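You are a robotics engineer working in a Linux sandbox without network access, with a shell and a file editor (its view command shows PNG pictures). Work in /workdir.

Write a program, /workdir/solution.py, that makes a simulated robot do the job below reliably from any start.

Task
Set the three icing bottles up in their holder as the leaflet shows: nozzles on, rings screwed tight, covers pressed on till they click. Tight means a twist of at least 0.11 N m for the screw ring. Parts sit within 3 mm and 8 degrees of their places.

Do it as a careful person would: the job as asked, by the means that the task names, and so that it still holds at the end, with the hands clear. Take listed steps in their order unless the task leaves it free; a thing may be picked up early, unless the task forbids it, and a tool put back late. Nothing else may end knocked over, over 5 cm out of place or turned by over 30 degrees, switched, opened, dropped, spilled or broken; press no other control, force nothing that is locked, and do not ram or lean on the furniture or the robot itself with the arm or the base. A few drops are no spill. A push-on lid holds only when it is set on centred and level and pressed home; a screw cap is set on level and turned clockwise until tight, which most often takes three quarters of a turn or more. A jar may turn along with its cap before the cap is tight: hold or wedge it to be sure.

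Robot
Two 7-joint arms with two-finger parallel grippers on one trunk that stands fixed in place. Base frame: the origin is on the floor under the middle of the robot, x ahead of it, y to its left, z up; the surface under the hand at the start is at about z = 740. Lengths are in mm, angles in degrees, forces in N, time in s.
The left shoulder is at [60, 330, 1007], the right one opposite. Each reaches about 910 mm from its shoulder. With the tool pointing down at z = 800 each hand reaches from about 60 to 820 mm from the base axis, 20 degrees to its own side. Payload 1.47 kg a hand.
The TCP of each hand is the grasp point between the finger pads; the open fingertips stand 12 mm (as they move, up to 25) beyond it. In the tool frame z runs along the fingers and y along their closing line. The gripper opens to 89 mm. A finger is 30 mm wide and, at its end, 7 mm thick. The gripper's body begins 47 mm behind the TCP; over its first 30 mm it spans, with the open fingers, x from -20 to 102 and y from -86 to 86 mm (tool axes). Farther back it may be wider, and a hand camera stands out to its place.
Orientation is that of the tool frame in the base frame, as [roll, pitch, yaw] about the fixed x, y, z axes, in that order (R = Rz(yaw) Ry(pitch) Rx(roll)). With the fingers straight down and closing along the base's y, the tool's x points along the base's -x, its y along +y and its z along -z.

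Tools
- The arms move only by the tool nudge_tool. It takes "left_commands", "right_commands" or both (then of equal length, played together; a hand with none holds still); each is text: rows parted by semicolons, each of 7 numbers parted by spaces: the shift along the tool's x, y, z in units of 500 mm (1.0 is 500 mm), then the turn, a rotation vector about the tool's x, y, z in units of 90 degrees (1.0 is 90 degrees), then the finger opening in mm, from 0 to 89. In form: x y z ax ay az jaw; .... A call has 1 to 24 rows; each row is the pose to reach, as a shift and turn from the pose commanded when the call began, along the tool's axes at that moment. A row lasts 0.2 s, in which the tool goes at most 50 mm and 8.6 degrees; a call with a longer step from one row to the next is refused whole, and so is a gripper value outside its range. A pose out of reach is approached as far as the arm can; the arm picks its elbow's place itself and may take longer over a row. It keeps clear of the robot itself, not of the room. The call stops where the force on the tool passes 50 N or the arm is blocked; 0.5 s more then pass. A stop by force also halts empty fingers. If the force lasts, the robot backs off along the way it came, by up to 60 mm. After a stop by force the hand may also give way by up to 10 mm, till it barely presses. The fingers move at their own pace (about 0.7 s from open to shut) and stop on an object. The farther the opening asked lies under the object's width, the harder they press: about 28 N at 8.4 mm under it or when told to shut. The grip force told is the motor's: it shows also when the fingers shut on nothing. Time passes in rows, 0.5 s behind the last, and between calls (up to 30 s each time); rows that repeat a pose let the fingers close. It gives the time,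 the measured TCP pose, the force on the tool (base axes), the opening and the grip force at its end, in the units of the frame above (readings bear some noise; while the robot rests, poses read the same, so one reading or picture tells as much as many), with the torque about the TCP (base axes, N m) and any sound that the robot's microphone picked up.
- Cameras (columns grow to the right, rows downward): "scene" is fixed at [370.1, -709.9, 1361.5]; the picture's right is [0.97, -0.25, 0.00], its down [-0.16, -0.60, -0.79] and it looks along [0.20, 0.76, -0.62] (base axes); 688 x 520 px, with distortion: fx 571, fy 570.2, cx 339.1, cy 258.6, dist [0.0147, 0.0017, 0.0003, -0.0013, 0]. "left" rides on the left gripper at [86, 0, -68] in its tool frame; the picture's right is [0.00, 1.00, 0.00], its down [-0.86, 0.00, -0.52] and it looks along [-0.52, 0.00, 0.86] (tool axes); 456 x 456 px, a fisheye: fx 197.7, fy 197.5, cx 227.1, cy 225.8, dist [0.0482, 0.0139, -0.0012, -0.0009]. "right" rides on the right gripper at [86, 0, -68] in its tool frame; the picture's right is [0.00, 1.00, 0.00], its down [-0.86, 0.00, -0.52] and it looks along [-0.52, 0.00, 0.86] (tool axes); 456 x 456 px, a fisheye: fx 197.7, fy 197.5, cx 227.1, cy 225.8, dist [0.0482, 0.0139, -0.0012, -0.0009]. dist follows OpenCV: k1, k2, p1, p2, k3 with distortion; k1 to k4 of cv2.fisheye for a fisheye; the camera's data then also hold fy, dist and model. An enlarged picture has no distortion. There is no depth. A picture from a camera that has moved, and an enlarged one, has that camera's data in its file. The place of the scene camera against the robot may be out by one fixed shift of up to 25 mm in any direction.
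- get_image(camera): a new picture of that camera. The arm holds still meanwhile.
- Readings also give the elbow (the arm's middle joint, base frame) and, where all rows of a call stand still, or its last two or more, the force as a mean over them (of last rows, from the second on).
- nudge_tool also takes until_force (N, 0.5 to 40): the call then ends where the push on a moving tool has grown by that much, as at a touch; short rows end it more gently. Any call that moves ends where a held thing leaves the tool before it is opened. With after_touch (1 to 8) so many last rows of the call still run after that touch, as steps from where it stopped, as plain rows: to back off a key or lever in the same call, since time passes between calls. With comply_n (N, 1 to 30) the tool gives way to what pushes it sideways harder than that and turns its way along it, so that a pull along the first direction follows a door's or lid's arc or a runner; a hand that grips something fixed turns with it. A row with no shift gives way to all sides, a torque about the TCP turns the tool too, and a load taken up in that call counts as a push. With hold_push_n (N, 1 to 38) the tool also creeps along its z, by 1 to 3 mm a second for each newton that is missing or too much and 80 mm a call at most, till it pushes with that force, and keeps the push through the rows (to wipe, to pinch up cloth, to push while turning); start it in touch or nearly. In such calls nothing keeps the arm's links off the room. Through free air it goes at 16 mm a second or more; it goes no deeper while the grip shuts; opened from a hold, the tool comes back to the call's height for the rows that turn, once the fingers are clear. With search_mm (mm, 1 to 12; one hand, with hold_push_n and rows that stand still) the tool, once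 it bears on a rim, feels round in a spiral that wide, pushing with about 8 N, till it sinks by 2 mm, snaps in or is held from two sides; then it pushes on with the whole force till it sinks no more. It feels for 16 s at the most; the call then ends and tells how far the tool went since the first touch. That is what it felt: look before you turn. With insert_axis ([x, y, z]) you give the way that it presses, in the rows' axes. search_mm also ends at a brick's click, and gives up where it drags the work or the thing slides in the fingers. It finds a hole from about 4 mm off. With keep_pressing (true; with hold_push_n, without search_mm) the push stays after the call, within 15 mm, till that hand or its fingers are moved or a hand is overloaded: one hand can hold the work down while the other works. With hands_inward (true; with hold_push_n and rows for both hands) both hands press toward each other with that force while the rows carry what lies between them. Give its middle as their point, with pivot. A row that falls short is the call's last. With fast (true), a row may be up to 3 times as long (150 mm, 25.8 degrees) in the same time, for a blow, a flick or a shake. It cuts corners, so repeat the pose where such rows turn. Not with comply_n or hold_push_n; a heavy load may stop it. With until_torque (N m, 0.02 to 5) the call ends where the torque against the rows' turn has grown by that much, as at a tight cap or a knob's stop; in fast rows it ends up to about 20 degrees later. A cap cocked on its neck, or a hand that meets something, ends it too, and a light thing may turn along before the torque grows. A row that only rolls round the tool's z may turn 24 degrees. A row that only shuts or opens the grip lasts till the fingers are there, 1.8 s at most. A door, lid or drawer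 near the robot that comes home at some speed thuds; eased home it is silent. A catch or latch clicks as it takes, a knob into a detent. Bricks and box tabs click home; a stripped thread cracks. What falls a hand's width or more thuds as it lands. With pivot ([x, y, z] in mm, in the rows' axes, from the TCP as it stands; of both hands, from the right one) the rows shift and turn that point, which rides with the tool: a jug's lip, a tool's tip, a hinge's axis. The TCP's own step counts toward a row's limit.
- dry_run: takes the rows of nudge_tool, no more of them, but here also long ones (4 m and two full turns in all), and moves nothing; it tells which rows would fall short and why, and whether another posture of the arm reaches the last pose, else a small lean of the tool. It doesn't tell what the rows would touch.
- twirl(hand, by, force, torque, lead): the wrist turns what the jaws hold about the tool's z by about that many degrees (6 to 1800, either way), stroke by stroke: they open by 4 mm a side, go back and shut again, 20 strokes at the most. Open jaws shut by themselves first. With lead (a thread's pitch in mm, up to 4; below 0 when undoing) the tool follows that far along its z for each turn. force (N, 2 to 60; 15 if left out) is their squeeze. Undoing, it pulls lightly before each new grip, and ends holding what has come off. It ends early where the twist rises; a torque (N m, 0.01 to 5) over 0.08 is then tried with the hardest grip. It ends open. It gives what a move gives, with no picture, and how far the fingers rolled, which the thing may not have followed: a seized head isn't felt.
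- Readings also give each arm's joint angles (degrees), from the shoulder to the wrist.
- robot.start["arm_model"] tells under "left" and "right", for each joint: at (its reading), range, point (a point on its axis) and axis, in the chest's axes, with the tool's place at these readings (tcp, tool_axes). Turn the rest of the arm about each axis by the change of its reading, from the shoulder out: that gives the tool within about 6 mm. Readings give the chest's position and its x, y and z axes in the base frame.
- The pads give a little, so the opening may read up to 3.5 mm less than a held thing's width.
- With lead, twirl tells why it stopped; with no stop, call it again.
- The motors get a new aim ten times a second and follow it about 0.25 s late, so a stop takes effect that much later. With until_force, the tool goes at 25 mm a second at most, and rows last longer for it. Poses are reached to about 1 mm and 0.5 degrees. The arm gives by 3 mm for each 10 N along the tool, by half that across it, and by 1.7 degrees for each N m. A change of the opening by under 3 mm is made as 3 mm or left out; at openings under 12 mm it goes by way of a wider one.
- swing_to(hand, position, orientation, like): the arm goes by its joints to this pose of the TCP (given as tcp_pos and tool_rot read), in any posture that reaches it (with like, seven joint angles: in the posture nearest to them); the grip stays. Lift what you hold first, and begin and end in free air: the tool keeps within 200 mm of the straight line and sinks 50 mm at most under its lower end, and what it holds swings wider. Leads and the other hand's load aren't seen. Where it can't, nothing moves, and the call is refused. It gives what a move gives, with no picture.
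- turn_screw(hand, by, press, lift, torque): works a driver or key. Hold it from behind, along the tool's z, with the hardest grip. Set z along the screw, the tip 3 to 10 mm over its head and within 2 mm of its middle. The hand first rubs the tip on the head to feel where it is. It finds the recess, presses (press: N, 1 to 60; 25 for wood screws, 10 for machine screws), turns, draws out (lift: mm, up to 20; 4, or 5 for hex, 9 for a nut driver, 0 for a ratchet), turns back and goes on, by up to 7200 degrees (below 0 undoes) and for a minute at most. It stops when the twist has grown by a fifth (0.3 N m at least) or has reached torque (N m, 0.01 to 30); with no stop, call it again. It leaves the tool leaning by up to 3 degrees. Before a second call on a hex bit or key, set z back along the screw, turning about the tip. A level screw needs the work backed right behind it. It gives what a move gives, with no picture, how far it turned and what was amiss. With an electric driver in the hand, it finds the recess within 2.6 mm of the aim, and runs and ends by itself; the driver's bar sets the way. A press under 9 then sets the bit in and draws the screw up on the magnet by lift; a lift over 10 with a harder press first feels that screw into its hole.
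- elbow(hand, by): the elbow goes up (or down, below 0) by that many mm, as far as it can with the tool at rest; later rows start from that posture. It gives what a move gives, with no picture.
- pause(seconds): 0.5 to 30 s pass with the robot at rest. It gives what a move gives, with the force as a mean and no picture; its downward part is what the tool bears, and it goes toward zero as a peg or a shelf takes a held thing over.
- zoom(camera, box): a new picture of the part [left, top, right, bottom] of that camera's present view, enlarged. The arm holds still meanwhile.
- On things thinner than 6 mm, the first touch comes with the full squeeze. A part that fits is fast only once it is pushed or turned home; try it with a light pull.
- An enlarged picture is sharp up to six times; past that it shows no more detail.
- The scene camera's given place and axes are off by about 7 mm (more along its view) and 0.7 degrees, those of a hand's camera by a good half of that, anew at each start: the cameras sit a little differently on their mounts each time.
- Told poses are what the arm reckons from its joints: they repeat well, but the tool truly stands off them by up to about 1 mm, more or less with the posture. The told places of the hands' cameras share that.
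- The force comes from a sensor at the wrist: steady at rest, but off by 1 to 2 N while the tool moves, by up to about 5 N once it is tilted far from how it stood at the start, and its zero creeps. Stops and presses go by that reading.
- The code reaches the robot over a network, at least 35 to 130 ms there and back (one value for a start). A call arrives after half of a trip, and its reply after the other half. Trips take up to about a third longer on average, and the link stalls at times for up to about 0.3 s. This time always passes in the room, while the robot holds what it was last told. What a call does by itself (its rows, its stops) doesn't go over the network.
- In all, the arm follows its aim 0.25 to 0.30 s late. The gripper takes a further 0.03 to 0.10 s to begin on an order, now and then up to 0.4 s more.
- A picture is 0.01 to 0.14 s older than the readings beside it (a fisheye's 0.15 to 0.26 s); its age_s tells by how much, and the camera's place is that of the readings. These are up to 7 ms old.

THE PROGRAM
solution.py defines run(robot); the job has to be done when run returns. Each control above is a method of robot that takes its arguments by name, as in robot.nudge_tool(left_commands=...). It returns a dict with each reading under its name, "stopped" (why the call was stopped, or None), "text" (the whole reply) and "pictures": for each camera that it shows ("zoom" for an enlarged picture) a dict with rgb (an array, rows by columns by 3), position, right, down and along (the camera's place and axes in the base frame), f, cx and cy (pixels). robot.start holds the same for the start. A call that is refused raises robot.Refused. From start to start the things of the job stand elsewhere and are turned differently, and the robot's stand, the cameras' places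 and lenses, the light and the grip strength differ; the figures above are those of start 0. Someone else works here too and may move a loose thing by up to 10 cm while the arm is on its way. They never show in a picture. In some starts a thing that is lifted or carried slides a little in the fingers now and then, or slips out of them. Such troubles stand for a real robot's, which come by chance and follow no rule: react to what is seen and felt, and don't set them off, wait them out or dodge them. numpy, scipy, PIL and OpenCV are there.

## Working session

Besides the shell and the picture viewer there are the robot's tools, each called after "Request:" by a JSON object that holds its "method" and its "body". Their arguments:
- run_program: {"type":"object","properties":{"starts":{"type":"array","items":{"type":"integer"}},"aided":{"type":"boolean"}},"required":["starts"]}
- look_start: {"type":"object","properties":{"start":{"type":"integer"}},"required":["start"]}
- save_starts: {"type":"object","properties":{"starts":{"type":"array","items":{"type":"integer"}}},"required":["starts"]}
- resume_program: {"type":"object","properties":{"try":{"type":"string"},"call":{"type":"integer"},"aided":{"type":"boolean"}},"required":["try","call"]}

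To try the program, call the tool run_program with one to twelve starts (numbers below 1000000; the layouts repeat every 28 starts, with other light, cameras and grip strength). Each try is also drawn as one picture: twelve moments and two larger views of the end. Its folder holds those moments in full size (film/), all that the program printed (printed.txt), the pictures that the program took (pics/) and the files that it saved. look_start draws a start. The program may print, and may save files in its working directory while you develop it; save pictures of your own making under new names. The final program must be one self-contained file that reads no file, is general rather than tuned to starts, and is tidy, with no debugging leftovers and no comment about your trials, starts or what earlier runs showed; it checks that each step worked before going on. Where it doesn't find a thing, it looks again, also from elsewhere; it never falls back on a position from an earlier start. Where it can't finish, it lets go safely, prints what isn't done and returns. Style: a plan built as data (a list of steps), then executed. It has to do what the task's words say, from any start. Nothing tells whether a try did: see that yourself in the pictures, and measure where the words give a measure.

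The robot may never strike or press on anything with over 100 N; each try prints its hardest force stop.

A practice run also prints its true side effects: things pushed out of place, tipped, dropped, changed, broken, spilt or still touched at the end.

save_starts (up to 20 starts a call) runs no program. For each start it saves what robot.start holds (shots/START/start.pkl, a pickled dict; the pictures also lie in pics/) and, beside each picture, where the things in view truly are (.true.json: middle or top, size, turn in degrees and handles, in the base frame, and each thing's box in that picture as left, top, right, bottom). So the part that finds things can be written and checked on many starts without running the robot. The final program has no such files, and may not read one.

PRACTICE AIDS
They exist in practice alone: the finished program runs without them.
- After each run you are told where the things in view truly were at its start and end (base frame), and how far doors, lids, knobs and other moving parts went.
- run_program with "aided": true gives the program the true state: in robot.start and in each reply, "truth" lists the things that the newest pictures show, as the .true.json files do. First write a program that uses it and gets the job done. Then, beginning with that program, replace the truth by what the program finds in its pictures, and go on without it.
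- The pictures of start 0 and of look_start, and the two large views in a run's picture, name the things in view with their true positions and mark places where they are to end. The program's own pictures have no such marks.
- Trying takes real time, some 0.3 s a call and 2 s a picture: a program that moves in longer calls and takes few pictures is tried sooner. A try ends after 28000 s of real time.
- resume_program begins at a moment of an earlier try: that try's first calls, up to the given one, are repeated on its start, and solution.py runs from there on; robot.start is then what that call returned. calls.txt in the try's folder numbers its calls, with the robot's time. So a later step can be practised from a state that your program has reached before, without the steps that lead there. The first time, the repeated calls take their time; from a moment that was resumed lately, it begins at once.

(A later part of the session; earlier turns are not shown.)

```bash
cd /workdir && ls && ls dev src runs | head -150 && wc -l src/*
```

```text
dev
log.txt
pics
runs
shots
solution.py
src
start0
dev:
am.py
base.py
build.py
e1.py
e2.py
e3.py
e4.py
e5.py
e6.py
grid.py
h1.py
heldset.pkl
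heldset.py
lg.sh
lint.py
mont.py
p1.py
p2.py
r1.py
rep.py
rimstat.py
s1.py
s2.py
s3.py
src_018
src_019
src_020
sub.py
sv.py
tiles.py
vt.py
wrap.py

runs:
003_start1
004_start1
005_start0
006_start0
007_start0
008_start0
009_start0
010_start0
011_start0
012_start0
013_start28
013_start29
013_start30
013_start31
014_start33
014_start35
014_start37
014_start40
014_start43
014_start47
014_start49
014_start54
015_start0
016_start0
016_start1
016_start2
016_start3
017_start1
018_start10
018_start11
018_start4
018_start5
018_start6
018_start7
018_start8
018_start9
019_start12
019_start13
019_start14
019_start15
019_start16
019_start17
019_start18
019_start19
019_start20
019_start21
019_start22
019_start23
020_start13
020_start24
020_start25
020_start26
020_start27
020_start28
020_start29
020_start30
020_start31
020_start41
020_start52
020_start54

src:
a_head.py
b_shapes.py
c_vision.py
d_arm.py
d_plan.py
e_rig.py
f_job.py
   89 src/a_head.py
  243 src/b_shapes.py
  347 src/c_vision.py
   59 src/d_arm.py
  311 src/d_plan.py
  139 src/e_rig.py
  530 src/f_job.py
 1718 total
```

```bash
cd /workdir && cat src/a_head.py src/b_shapes.py
```

```text
"""Sets three icing bottles up in their holder: bottles, nozzles, screw rings, covers.

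Things are found by fitting their outlines to pictures of the hand cameras. Lengths are in mm,
angles in degrees, forces in N. A pose is a 4 x 4 matrix in the base frame; a round part has its
origin in the middle of its base and its z along its axis.
"""
from collections import Counter
from contextlib import suppress
from dataclasses import dataclass, field, replace
from functools import cached_property
from itertools import islice, product

import cv2
import numpy as np
from scipy import ndimage
from scipy.spatial.transform import Rotation

HANDS = ("left", "right")
COLOURS = ("red", "blue", "green")
NOZZLE_OF = {"red": "round", "blue": "star", "green": "grass"}
TABLE = 740.0
AREA = np.array([[240.0, -440.0], [880.0, 460.0]])
UP = np.array([0.0, 0.0, 1.0])


class Trouble(Exception):
    """An attempt at a step has gone wrong."""


# ---------------------------------------------------------------- poses

def pose_of(position=(0, 0, 0), axes=np.eye(3)):
    pose = np.eye(4)
    pose[:3, :3], pose[:3, 3] = axes, position
    return pose


def turn(x=0.0, y=0.0, z=0.0):
    """The pose turned by this rotation vector."""
    return pose_of(axes=Rotation.from_rotvec([x, y, z], degrees=True).as_matrix())


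def shifted(pose, shift):
    return pose_of(pose[:3, 3] + shift, pose[:3, :3])


def turned(pose, rotvec, centre):
    """The pose turned about a point by a rotation vector of the base frame."""
    return pose_of(centre) @ turn(*rotvec) @ pose_of(-np.asarray(centre)) @ pose


def tool_pose(position, heading, lean=0.0):
    """Fingers down and camera towards the heading; a lean tips the fingers that way too."""
    return pose_of(position) @ turn(z=heading) @ turn(y=-lean) @ turn(x=180)


def place(pose, points):
    """Points given in the frame of the pose, in the frame outside."""
    return np.asarray(points) @ pose[:3, :3].T + pose[:3, 3]


def local(pose, points):
    """Points of the frame outside, in the frame of the pose."""
    return (np.asarray(points) - pose[:3, 3]) @ pose[:3, :3]


def rotvec_between(start, end):
    return Rotation.from_matrix(end[:3, :3] @ start[:3, :3].T).as_rotvec(degrees=True)


def length(vectors):
    return np.linalg.norm(vectors, axis=-1)


def unit(vectors):
    return vectors / np.maximum(length(vectors), 1e-9)[..., None]


def angle_between(first, second):
    return np.degrees(np.arctan2(length(np.cross(first, second)), first @ second))


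def tilt_of(pose):
    return angle_between(pose[:3, 2], UP)


def heading_of(vector):
    return np.degrees(np.arctan2(vector[1], vector[0]))


# ---------------------------------------------------------------- shapes

def along_path(corners, spacing):
    """Evenly spread points on a polyline, with its direction there."""
    points, directions = [], []
    for a, b in zip(corners[:-1], corners[1:]):
        count = max(1, round(length(b - a) / spacing))
        points += [a + (b - a) * (i + 0.5) / count for i in range(count)]
        directions += [(b - a) / count] * count
    return np.array(points), np.array(directions)


def circle(radius, height, spacing, centre=(0.0, 0.0)):
    angles = np.linspace(0, 2 * np.pi, max(8, round(2 * np.pi * radius / spacing)) + 1)
    corners = np.column_stack([centre[0] + radius * np.cos(angles), centre[1] + radius * np.sin(angles),
                               np.full(len(angles), height)])
    return corners[:-1], np.cross(UP, corners[:-1] - (*centre, height)) * angles[1]


def revolve(profile, angles):
    """The points of a profile of (radius, height), turned about z by the angles (radians)."""
    return np.column_stack([profile[:, 0] * np.cos(angles), profile[:, 0] * np.sin(angles), profile[:, 1]])


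class Round:
    """A solid of revolution, from profiles of (radius, height).

    rims are the circles that show as edges, paint is the stretch of heights that bears its colour, spout
    tells whether that colour shows at its top too, rests are the ways it can lie on a table, as (tilt,
    height of its origin), the usual one first.
    """

    def __init__(self, outside, bore, rims, paint, rests, spout=False):
        self.outside, self.bore = np.array(outside, float), np.array(bore, float)
        self.paint, self.rests, self.spout = paint, rests, spout
        self.radius, self.height = self.outside.max(0)
        self.middle = np.array([0, 0, self.height / 2])
        self.size = np.hypot(self.radius, self.height / 2)
        wall, slope = along_path(self.outside, 2.5)
        self.wall, self.slope = wall[slope[:, 1] > 0.1], slope[slope[:, 1] > 0.1]
        self.rims = [np.vstack(v) for v in zip(*(circle(r, h, 3.0) for r, h in rims))]
        self.hull = np.vstack([circle(r, h, 5.0)[0] for r, h in self.outside])

    def radius_at(self, heights):
        return np.interp(heights, self.outside[:, 1], self.outside[:, 0], -1, -1)

    def contains(self, points):
        radius, height = length(points[..., :2]), points[..., 2]
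        bore = np.interp(height, self.bore[:, 1], self.bore[:, 0], -1, -1)
        return (radius < self.radius_at(height) - 0.3) & (radius > bore + 0.3)

    def distance(self, points):
        """About how far the points lie outside."""
        height = np.clip(points[..., 2], 0.01, self.height - 0.01)
        widest = np.maximum.accumulate(self.outside[::-1, 0])[::-1]
        out = length(points[..., :2]) - np.interp(height, self.outside[:, 1], widest)
        return outside_by(np.stack([out, np.abs(points[..., 2] - self.height / 2) - self.height / 2], -1))

    def edges(self, eye):
        """Points and steps of the outline and the rims, for an eye at this place."""
        radius, height = self.wall.T
        cosine = (radius + self.slope[:, 0] / self.slope[:, 1] * (eye[2] - height)) / length(eye[:2])
        grazed = np.abs(cosine) < 1
        points, steps = [self.rims[0]], [self.rims[1]]
        for side in (-1, 1):
            angles = np.arctan2(eye[1], eye[0]) + side * np.arccos(cosine[grazed])
            points.append(revolve(self.wall[grazed], angles))
            steps.append(revolve(self.slope[grazed], angles))
        return np.vstack(points), np.vstack(steps)

    def painted(self, eye):
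        """The coloured patches on the side of the eye, as points."""
        wall = self.wall[(self.wall[:, 1] > self.paint[0]) & (self.wall[:, 1] < self.paint[1])] - (1.0, 0)
        side = np.vstack([revolve(wall, np.arctan2(eye[1], eye[0]) + a) for a in (-0.8, -0.3, 0.3, 0.8)])
        return [side, circle(2, self.height, 1)[0]] if self.spout else [side]


class Pile:
    """Parts that stand on one another, as one shape in the frame of one of them."""

    def __init__(self, parts, frame):
        self.pieces = [(part.shape, local(frame.pose, part.pose[:3, 3])) for part in parts]
        hull = np.vstack([shape.hull + origin for shape, origin in self.pieces])
        self.middle = (hull.min(0) + hull.max(0)) / 2
        self.size = length(hull - self.middle).max()

    def contains(self, points):
        return np.any([shape.contains(points - origin) for shape, origin in self.pieces], 0)

    def edges(self, eye):
        edges = [(*shape.edges(eye - origin), origin) for shape, origin in self.pieces]
        return np.vstack([points + origin for points, _, origin in edges]), np.vstack([edge[1] for edge in edges])


class Holder:
    """The block with three holes and a colour tag beside each; its origin is on the table."""

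    half = np.array([127.5, 42.5, 15.0])
    middle = np.array([0.0, 0.0, 15.0])
    size = length(half)
    holes = {"red": np.array([-85.0, 0, 6]), "blue": np.array([0.0, 0, 6]), "green": np.array([85.0, 0, 6])}
    tag = np.array([0.0, -33.5, 24.0])
    top_spots = np.array([(x, y, 30.0) for x, y in product(np.linspace(-112, 112, 9), (-28, 0, 28))])

    def __init__(self):
        square = np.array([[-1, -1, 0], [1, -1, 0], [1, 1, 0], [-1, 1, 0], [-1, -1, 0]], float)
        lines = [along_path(square * self.half + (0, 0, height), 7.0) for height in (0.8, 29.3)]
        for hole in self.holes.values():
            lines.append(along_path(square * (18, 5.5, 0) + hole + self.tag, 5.0))
            lines.append(circle(22.8, 29.4, 5.0, hole[:2]))
        self.rims = [np.vstack(v) for v in zip(*lines)]
        self.hull = self.rims[0]

    def contains(self, points):
        from_hole = np.hypot((points[..., 0] + 42.5) % 85 - 42.5, points[..., 1])
        return (self.distance(points) < -0.3) & ((from_hole > 23.1) | (points[..., 2] < 5.5))

    def distance(self, points):
        return outside_by(np.abs(points - self.middle) - self.half)

    def edges(self, eye):
        return self.rims


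def outside_by(excess):
    """The signed distance from a box, given how far each coordinate exceeds it."""
    return length(np.maximum(excess, 0)) + np.minimum(excess.max(-1), 0)


def nozzle_shape(tip, rims, lying):
    return Round(outside=[(13, 0), (13, 1.2), (10.75, 1.2), (10.75, 12), tip], bore=[(9.7, 0), (8, 8)],
                 rims=[(13, 0.5), (9.7, 0), *rims], paint=(3, 26), rests=[(0, 0), (lying, 12.7)])


SHAPES = {
    "holder": Holder(),
    "bottle": Round(outside=[(19.5, 0), (21.8, 2.5), (21.9, 68), (15.7, 74.3), (13.5, 74.3), (13.5, 91.3),
                             (8, 92), (8, 97), (5.7, 102)],
                    bore=[(0, -2), (0, -1)],
                    rims=[(19.5, 0), (21.8, 2.5), (21.8, 64), (22, 68), (15.7, 74.3), (13.4, 91.3), (4.4, 102.2)],
                    paint=(28, 60), rests=[(0, 0), (90, 22)], spout=True),
    "round": nozzle_shape((2.6, 36), [(10.75, 1.5), (1.8, 36)], 104),
    "star": nozzle_shape((4.6, 37), [(10.75, 1.5)], 103),
    "grass": nozzle_shape((6.7, 32.5), [(6.7, 32.5)], 101),
    "ring": Round(outside=[(18.9, 0), (18.9, 19), (13.6, 19), (13.6, 24.2), (12.8, 25)],
                  bore=[(14.4, 0), (14.4, 16), (11.5, 16), (11.5, 25)],
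                  rims=[(18.9, 0.4), (18.8, 19), (13.6, 24.2), (11.5, 25), (14.6, 0.4), (11.6, 16)],
                  paint=(2, 18), rests=[(0, 0), (90, 19), (180, 25)]),
    "cover": Round(outside=[(16.25, 0), (16.65, 9), (13.8, 40), (11.7, 41.7)],
                   bore=[(14.7, 0), (13.7, 1), (13.6, 7), (11, 39)],
                   rims=[(16.25, 0), (14.7, 0), (13.9, 1.15), (13.8, 40), (11.7, 41.7)],
                   paint=(3, 38), rests=[(96, 17.6), (0, 0), (180, 41.7)]),
}
OPEN = 89.0


@dataclass(eq=False)
class Part:
    """A thing of the job. colour tells the bottle that it belongs to, tint how it looks, sunk how far
    fastening has drawn it down."""

    kind: str
    colour: str
    tint: str
    pose: np.ndarray = None
    mounted: bool = False
    fastened: bool = False
    sunk: float = 0.0
    lost_at: np.ndarray = None
    missed_at: list = field(default_factory=list)
    shape: object = None

    def __post_init__(self):
        self.shape = self.shape or SHAPES[self.kind]

    @property
    def middle(self):
        return place(self.pose, self.shape.middle)

    @property
    def points(self):
        return place(self.pose, self.shape.hull)

    @property
    def lying(self):
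        return 20 < tilt_of(self.pose) < 160

    @property
    def plausibility(self):
        """A lost part is likeliest to lie near where it was lost, and in its usual way."""
        strayed = 0 if self.lost_at is None else length(self.middle[:2] - self.lost_at[:2])
        usual = abs(tilt_of(self.pose) - self.shape.rests[0][0]) < 20
        return max(1 - strayed / 800, 0.6) * (1 if usual else 0.9)

    def lose(self):
        self.lost_at = self.lost_at if self.pose is None else self.middle
        self.pose, self.mounted = None, False

    def misses_near(self, point):
        """How often it was looked for in vain about there."""
        return sum(length(point - missed) < 15 for missed in self.missed_at)

    def __str__(self):
        return f"{self.kind} nozzle" if self.kind in NOZZLE_OF.values() else f"{self.colour} {self.kind}"


def resting_pose(shape, rest, spot, heading):
    """The pose of a shape that lies on a level surface with its middle over a spot of it."""
    pose = turn(z=heading) @ turn(y=rest[0])
    return shifted(pose, spot - (*place(pose, shape.middle)[:2], -rest[1]))


def fingertip(width):
    """How far the fingertips stand beyond the TCP at this opening."""
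    return np.interp(width, (0, 21, 44, 66, OPEN), (25, 24.5, 23, 19, 12))


def hand_solids(width):
    """The hand as convex solids in the tool frame, each from two rectangles (x, x, y, y, z)."""
    tip, pad, knuckle = fingertip(width), width / 2, 54 + 0.3 * width
    finger = [((-15, 15, pad, pad + 7, tip), (-15, 15, pad, pad + 13, tip - 9)),
              ((-15, 15, pad, pad + 13, tip - 9), (-15, 15, pad, pad + 14, tip - 40)),
              ((-14, 14, pad + 3, pad + 22, tip - 36), (-20, 20, 8, knuckle, -60))]
    mirrored = [tuple((a, b, -d, -c, z) for a, b, c, d, z in ends) for ends in finger]
    body = [((-25, 25, -45, 45, -47), (-30, 30, -52, 52, -85))]
    behind = [((-30, 30, -52, 52, -85), (-38, 38, -52, 52, -150)),
              ((-58, -35, -16, 16, -77), (-58, -35, -16, 16, -122)),
              ((72, 102, -16, 16, -60), (30, 102, -16, 16, -100))]
    return [np.array([[(x, y, z) for x, y in product((a, b), (c, d))] for a, b, c, d, z in ends], float)
            for ends in finger + mirrored + body + behind]


def hand_points(width):
    """Points spread through the hand, and which of them belong to the fingertips."""
    clouds = []
    for index, solid in enumerate(hand_solids(width)):
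        counts = 2 + (np.ptp(solid.reshape(-1, 3), axis=0) / (12 if index < 6 else 26)).astype(int)
        shares = [np.linspace((1, 0), (0, 1), count) for count in counts]
        clouds.append(np.einsum("ia,jb,kc,cabd->ijkd", *shares, solid.reshape(2, 2, 2, 3)).reshape(-1, 3))
    points = np.vstack(clouds)
    return points, points[:, 2] > fingertip(width) - 30
```

```bash
cd /workdir && cat src/c_vision.py
```

```text
# ---------------------------------------------------------------- pictures

HUES = {"red": (0, 16), "blue": (220, 25), "green": (120, 35), "gold": (42, 16)}


def camera_pose(picture):
    return pose_of(picture["position"], np.column_stack([picture[k] for k in ("right", "down", "along")]))


class View:
    """An enlarged picture, with its edges and colours worked out."""

    def __init__(self, picture, correction, aim, tool, width):
        self.told, self.correction = camera_pose(picture), correction
        self.focal, self.centre = picture["f"], np.array([picture["cx"], picture["cy"]])
        self.pixel = local(self.told, aim)[2] / self.focal
        self.rgb = picture["rgb"]
        mask = np.ones(self.rgb.shape[:2], np.uint8)
        for solid in hand_solids(width)[:7]:
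            corners = self.project(place(tool, solid.reshape(-1, 3)))
            cv2.fillConvexPoly(mask, cv2.convexHull(corners.astype(np.int32)), 0)
        margin = 2 * int(1.5 * self.focal / 110) + 1
        self.clear = cv2.erode(mask, np.ones((margin, margin), np.uint8)).astype(np.float32)
        self.edges = self.find_edges()
        self.soft_edges = cv2.GaussianBlur(self.edges, (0, 0), max(1.0, 0.8 / self.pixel))

    def find_edges(self):
        """Thin edges as vectors of at most unit length, at twice the angle of their normal."""
        blur = np.clip(0.25 / self.pixel, 0.9, 1.6)
        image = cv2.GaussianBlur(np.sqrt(self.rgb.astype(np.float32) + 8), (0, 0), blur)
        dx, dy = (cv2.Sobel(image, -1, *order, scale=blur / 8) for order in ((1, 0), (0, 1)))
        xx, yy, xy = (dx * dx).sum(2), (dy * dy).sum(2), (dx * dy).sum(2)
        floor = 0.02 + 4 * np.median(xx + yy)
        strongest = cv2.dilate(xx + yy, np.ones((2 * round(blur) + 3,) * 2, np.uint8))
        return np.dstack([xx - yy, 2 * xy]) / (strongest + floor)[..., None]

    @cached_property
    def tints(self):
        """For each tint, how much each pixel looks like it."""
        rgb = cv2.GaussianBlur(self.rgb.astype(np.float32), (0, 0), 0.8)
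        pale = rgb[(rgb.min(2) > 0.65 * rgb.max(2)) & (rgb.min(2) > 50)]
        hue, saturation, value = cv2.split(cv2.cvtColor(
            rgb / (np.median(pale, 0) if len(pale) else np.float32(150)), cv2.COLOR_RGB2HSV))
        vivid = np.clip((saturation - 0.15) / 0.2, 0, 1) * (value > 0.1)
        tints = {name: vivid * (np.abs((hue - mean + 180) % 360 - 180) < spread)
                 for name, (mean, spread) in HUES.items()}
        grey = self.rgb.max(2)
        coarse = cv2.resize(grey, None, fx=self.pixel / 2, fy=self.pixel / 2, interpolation=cv2.INTER_AREA)
        shade = 1 - grey / (cv2.resize(cv2.medianBlur(coarse, 31), grey.shape[::-1]) + 1.0)
        tints["black"] = (1 - vivid) * np.clip((0.42 - value) / 0.15, 0, 1)
        tints["silver"] = (1 - vivid) * np.clip((value - 0.2) / 0.15, 0, 1) * np.clip((shade - 0.04) / 0.1, 0, 1)
        return {name: tint.astype(np.float32) for name, tint in tints.items()}

    @property
    def camera(self):
        return self.told @ self.correction

    @property
    def eye(self):
        return self.camera[:3, 3]

    def project(self, points):
        rays = local(self.camera, points)
        return rays[..., :2] / np.maximum(rays[..., 2:], 1) * self.focal + self.centre

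    def sample(self, image, points):
        """The image's values where a list or a table of points shows; 0 outside the picture."""
        pixels = self.project(points).astype(np.float32)
        values = cv2.remap(image, pixels.reshape(len(points), -1, 2), None, cv2.INTER_LINEAR)
        return values.reshape(points.shape[:-1] + image.shape[2:])

    def shows(self, points):
        """Which points are in the picture and clear of the fingers."""
        return self.sample(self.clear, points) > 0.99


def hidden(shape, pose, points, eye):
    """Which of the points the shape hides from the eye."""
    points, eye = local(pose, points), local(pose, eye)
    rays = unit(eye - points)
    nearest = ((shape.middle - points) * rays).sum(1)
    passing = (length(points + nearest[:, None] * rays - shape.middle) < shape.size) & (nearest > -shape.size)
    first = np.maximum(nearest[passing] - shape.size, 0.8)
    depths = first[:, None] + np.arange(0, 2 * shape.size, max(1.2, shape.size / 30))
    passing[passing] = shape.contains(points[passing, None] + depths[..., None] * rays[passing, None]).any(1)
    return passing


@dataclass
class Outline:
    """The edges that a shape shows in a view: points, the way across the edge, the edge vector
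    expected in the picture and the length that each point stands for."""

    points: np.ndarray
    across: np.ndarray
    expected: np.ndarray
    weights: np.ndarray


def outline(shape, pose, view, others=()):
    eye = view.eye
    points, steps = shape.edges(local(pose, eye))
    points, steps = place(pose, points), steps @ pose[:3, :3].T
    seen = view.shows(points) & (points[:, 2] > TABLE - 2)
    for solid, where in [(shape, pose)] + [(other.shape, other.pose) for other in others]:
        if seen.any():
            seen[seen] = ~hidden(solid, where, points[seen], eye)
    points, steps = points[seen], steps[seen]
    across = np.cross(unit(eye - points), steps)
    du, dv = unit(view.project(points + 0.1 * steps) - view.project(points)).T
    return Outline(points, unit(across), np.column_stack([dv * dv - du * du, -2 * du * dv]), length(across))


def match(line, view, reach):
    """How far across the outline the nearest fitting edge lies at each point, and how clear it is."""
    offsets = np.linspace(-1.5, 1.5, 2 * int(2.5 * reach / view.pixel) + 5) * reach
    probes = line.points[:, None] + offsets[:, None] * line.across[:, None]
    response = (view.sample(view.edges, probes) * line.expected[:, None]).sum(2)
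    before, here, after = response[:, :-2], response[:, 1:-1], response[:, 2:]
    peaks = np.where((here > before) & (here >= after), np.maximum(here, 0), 0)
    best = np.arange(len(peaks)), (peaks * np.exp(-(offsets[1:-1] / reach) ** 2)).argmax(1)
    bend = np.maximum(2 * here[best] - before[best] - after[best], 1e-6)
    fine = np.clip((after[best] - before[best]) / (2 * bend), -0.5, 0.5)
    return offsets[1:-1][best[1]] + fine * (offsets[1] - offsets[0]), peaks[best]


def agreement(line, view, shifts):
    """For each of a table of shifts, how much of the shifted outline lies on edges."""
    keep = slice(None, None, 1 + len(line.points) // 90)
    edges = view.sample(view.soft_edges, shifts.reshape(-1, 1, 3) + line.points[keep])
    score = np.einsum("snk,nk->s", edges, (line.expected * line.weights[:, None])[keep])
    return keep.step * score.reshape(shifts.shape[:2])


def match_whole(line, view, reach):
    """Like match, but the outline is shifted as one piece."""
    ray = unit(line.points.mean(0) - view.eye)
    sideways = unit(np.cross(ray, view.camera[:3, 1]))
    shifts = shift_table(reach, 1, sideways, np.cross(ray, sideways))
    score = agreement(line, view, shifts) / (line.weights.sum() + 30)
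    return line.across @ shifts.reshape(-1, 3)[score.argmax()], np.full(len(line.points), max(0, score.max()))


def support(shape, pose, views, others=(), strict=False):
    """The share of the shape's outline that the pictures bear out. If strict, it is a geometric mean
    over sectors, so that edges on one side alone count for little."""
    found, total = 0.0, 30.0
    for view in views:
        line = outline(shape, pose, view, others)
        if line.weights.sum() > 16:
            reach = 0.3 + 0.8 * view.pixel
            offsets, clearness = match(line, view, reach)
            bearings = heading_of((view.project(line.points) - view.project(place(pose, shape.middle))).T)
            sectors = (bearings // 45 % 8).astype(int)
            borne = np.bincount(sectors, line.weights * clearness * np.exp(-(offsets / reach) ** 2 / 2))
            lengths = np.bincount(sectors, line.weights)
            shares = borne[lengths > 2] / lengths[lengths > 2]
            found += lengths.sum() * (np.exp(np.log(shares + 0.03).mean()) - 0.03) if strict else borne.sum()
            total += lengths.sum()
    return found / total


def tint_share(part, views, others=()):
    """The share of the part's best coloured patch that has its tint in the pictures."""
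    found, total = np.zeros(2), np.ones(2)
    for view in views:
        for index, patch in enumerate(part.shape.painted(local(part.pose, view.eye))):
            points = place(part.pose, patch)
            weights = view.sample(view.clear, points)
            for other in others:
                weights *= ~hidden(other.shape, other.pose, points, view.eye)
            found[index] += weights @ view.sample(view.tints[part.tint], points)
            total[index] += weights.sum()
    return (found / total).max()


def likeness(part, views, others=()):
    """How well the pictures bear out the part in its pose, by outline and tint."""
    share = tint_share(part, views, others) if part.tint else 1
    return support(part.shape, part.pose, views, others, strict=True) * min(1, share / 0.5)


def scan(shape, poses, shifts, views, others=(), slack=0):
    """Tries each pose at each of a table of shifts; gives the best score and pose. With slack, each
    view may be off by so many cells of that table."""
    best = (-1.0, poses[0])
    for pose in poses:
        found, total = np.zeros(shifts.shape[:2]), 30.0
        for view in views:
            line = outline(shape, pose, view, others)
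            if len(line.points):
                found += ndimage.maximum_filter(agreement(line, view, shifts), 2 * slack + 1)
                total += line.weights.sum()
        found = ndimage.uniform_filter(found, slack | 1) / total
        if found.max() > best[0]:
            best = (found.max(), shifted(pose, shifts.reshape(-1, 3)[found.argmax()]))
    return best


def shift_table(radius, step, first=(1, 0, 0), second=(0, 1, 0)):
    ticks = step * np.arange(-round(radius / step), round(radius / step) + 1)
    return ticks[:, None, None] * np.array(first, float) + ticks[None, :, None] * np.array(second, float)


def freedom(shift, spin, axes=np.eye(3)):
    """How a fit may move a thing: the spreads of its shift and turn along three axes."""
    return np.kron(np.eye(2), axes) * (*shift, *np.radians(spin))


ON_TABLE = freedom((8, 8, 0), (0, 0, 10))
IN_SPACE = freedom((8, 8, 8), (0, 0, 0))
ANY_WAY = freedom((8, 8, 8), (15, 15, 15))


def fit(parts, play, views, reaches, others=(), camera_play=0.0):
    """Moves the parts till their outlines lie on the edges of the pictures. reaches tells how far each
    round looks for an edge. With camera_play (mm), the cameras' corrections are fitted too."""
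    corrections = list({id(view.correction): view.correction for view in views if camera_play}.values())
    camera_play = camera_play * freedom((1, 1, 1), (0.1, 0.1, 0.1))
    moved = np.zeros((len(parts) + len(corrections), 6))
    for reach in reaches:
        normal, pull = np.eye(moved.size), -moved.ravel()
        for (index, part), view in product(enumerate(parts), views):
            line = outline(part.shape, part.pose, view, [p for p in (*parts, *others) if p is not part])
            if not len(line.points):
                continue
            span = reach + view.pixel
            offsets, clearness = (match_whole if reach > 3 else match)(line, view, span)
            weights = line.weights / 6 * clearness ** 2 / (1 + (offsets / (0.4 * span)) ** 2) / (0.3 * span) ** 2
            slopes = np.zeros((len(offsets), *moved.shape))
            slopes[:, index] = np.hstack([line.across, np.cross(line.points - part.middle, line.across)]) @ play
            for slot, correction in enumerate(corrections, len(parts)):
                if correction is view.correction:
                    across, rays = line.across @ view.camera[:3, :3], local(view.camera, line.points)
                    slopes[:, slot] = -np.hstack([across, np.cross(rays, across)]) @ camera_play
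            slopes = slopes.reshape(len(offsets), -1)
            normal += slopes.T @ (slopes * weights[:, None])
            pull = pull + slopes.T @ (weights * offsets)
        steps = np.linalg.solve(normal, pull).reshape(-1, 6)
        moved += steps
        for part, step in zip(parts, steps):
            twist = play @ step
            part.pose = shifted(turned(part.pose, np.degrees(twist[3:]), part.middle), twist[:3])
        for correction, step in zip(corrections, steps[len(parts):]):
            twist = camera_play @ step
            correction[:] = correction @ shifted(turn(*np.degrees(twist[3:])), twist[:3])


def refit(part, poses, shifts, play, views, others=()):
    """Fits a part from its known pose and from the best finds of a scan. Gives the support and the pose
    of the best fit; of two as good, that is the nearer."""
    finds = sorted((scan(part.shape, [pose], shifts, views, others) for pose in poses), key=lambda find: -find[0])
    trials = [replace(part)] + [replace(part, pose=pose) for _, pose in finds[:4]]
    for trial in trials:
        fit([trial], play, views, (2, 1, 0.5, 0.3, 0.3), others)
    fits = [(support(part.shape, trial.pose, views, others), trial.pose) for trial in trials]
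    return max(fits, key=lambda found: found[0] - 0.005 * length(found[1][:3, 3] - part.pose[:3, 3])
               - 0.01 * min(length(rotvec_between(part.pose, found[1])), 6))


# ---------------------------------------------------------------- finding things on the table

CELL = 4.0
SLACK = 3


def table_grid(height):
    xs, ys = (np.arange(low, high, CELL) for low, high in AREA.T)
    return np.stack(np.meshgrid(xs, ys, [height], indexing="ij"), -1)[:, :, 0]


def table_map(views, tint, height):
    """The mean over the views of a tint, laid onto a level plane."""
    grid = table_grid(height)
    clear = [view.sample(view.clear, grid) for view in views]
    return sum(c * view.sample(view.tints[tint], grid) for c, view in zip(clear, views)) / (sum(clear) + 0.3)


def spots(chart, height, count, size=8.0):
    """The places where small patches of a table map stand out most from their surroundings."""
    around = ndimage.gaussian_filter(chart, 3 * size / CELL)
    blobs = (ndimage.gaussian_filter(chart, size / CELL) - around) * (1 - around) ** 2
    peaks = (blobs == ndimage.maximum_filter(blobs, 7)) & (blobs > 0.01)
    return table_grid(height)[peaks][np.argsort(-blobs[peaks])[:count]]


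def find_holder(holder, views, others):
    """The holder's pose: about where it was, or where three colour tags stand in a row."""
    height = TABLE + 2 * Holder.half[2]
    charts = {colour: ndimage.gaussian_filter(table_map(views, colour, height), 1.2)
              for colour in COLOURS}
    guesses = []
    for spot, heading in product(spots(charts["blue"], height, 10, 5.0), range(0, 360, 3)):
        pose = pose_of(spot) @ turn(z=heading) @ pose_of(-Holder.holes["blue"] - Holder.tag)
        cells = {c: (place(pose, Holder.holes[c] + Holder.tag)[:2] - AREA[0]) / CELL for c in COLOURS}
        guesses.append((min(ndimage.map_coordinates(charts[c], cells[c][:, None], order=1)[0] for c in COLOURS),
                        pose))
    poses = [pose for _, pose in sorted(guesses, key=lambda guess: -guess[0])[:6]]
    poses = [pose @ turn(z=angle) for pose in (*poses, holder.pose) if pose is not None for angle in (-1, 1)]
    return scan(holder.shape, poses, shift_table(16, 2), views, others, SLACK)[1]


def swivels(thing, angles):
    """A thing's pose turned on the table by these angles, if it lies on its side."""
    return [turned(thing.pose, angle * UP, thing.middle) for angle in (angles if thing.lying else [0])]


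def tinted_spots(part, views):
    """Spots of the table over which the pictures show the part's tint."""
    levels = [(TABLE + 12, 12, 8.0)] + [(TABLE + part.shape.height, 3, 4.0)] * part.shape.spout
    return np.vstack([spots(table_map(views, part.tint, height), TABLE, count, size) for height, count, size in levels])


def sightings(part, rests, places, views, others, slack=0):
    """How a part may lie about these places in one of these ways, each as (score, the part there)."""
    shape, found = part.shape, []
    for spot, rest in product(places, rests):
        near = [view for view in views if view.shows(spot[None] + 12 * UP)[0]]
        around = [other for other in others if length(other.middle - spot) < other.shape.size + 90]
        trial = replace(part, pose=resting_pose(shape, rest, spot, 0))
        score, trial.pose = scan(shape, swivels(trial, range(0, 360, 15)), shift_table(9 + shape.size / 4, 2),
                                 near, around, slack)
        if slack:
            score *= min(1, tint_share(trial, near, around) / 0.5)
        else:
            trial.pose = scan(shape, swivels(trial, range(-9, 10, 3)), shift_table(5, 1), near, around)[1]
            fit([trial], ON_TABLE, near, (2, 1, 0.5), around)
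            score = likeness(trial, near, around)
        found.append((score * 0.75 ** part.misses_near(trial.middle), trial))
    return found


def find_all(parts, views, fixed, least, upset=False, slack=0, places=tinted_spots):
    """Gives the parts their likeliest poses about the places, no two in one place; returns those found.
    Unless they may be upset, they are taken to lie in their usual way."""
    found = []
    for group in ([p for p in parts if p.kind == "bottle"], [p for p in parts if p.kind != "bottle"]):
        offers = [(score * trial.plausibility, trial, part) for part in group for score, trial in
                  sightings(part, part.shape.rests[:None if upset else 1], places(part, views), views, fixed + found,
                            slack) if score > least]
        for _, trial, part in sorted(offers, key=lambda offer: -offer[0]):
            if part not in found and all(other.shape.distance(local(other.pose, trial.middle)) > 5
                                         for other in fixed + found):
                part.pose = trial.pose
                found.append(part)
    return found
```

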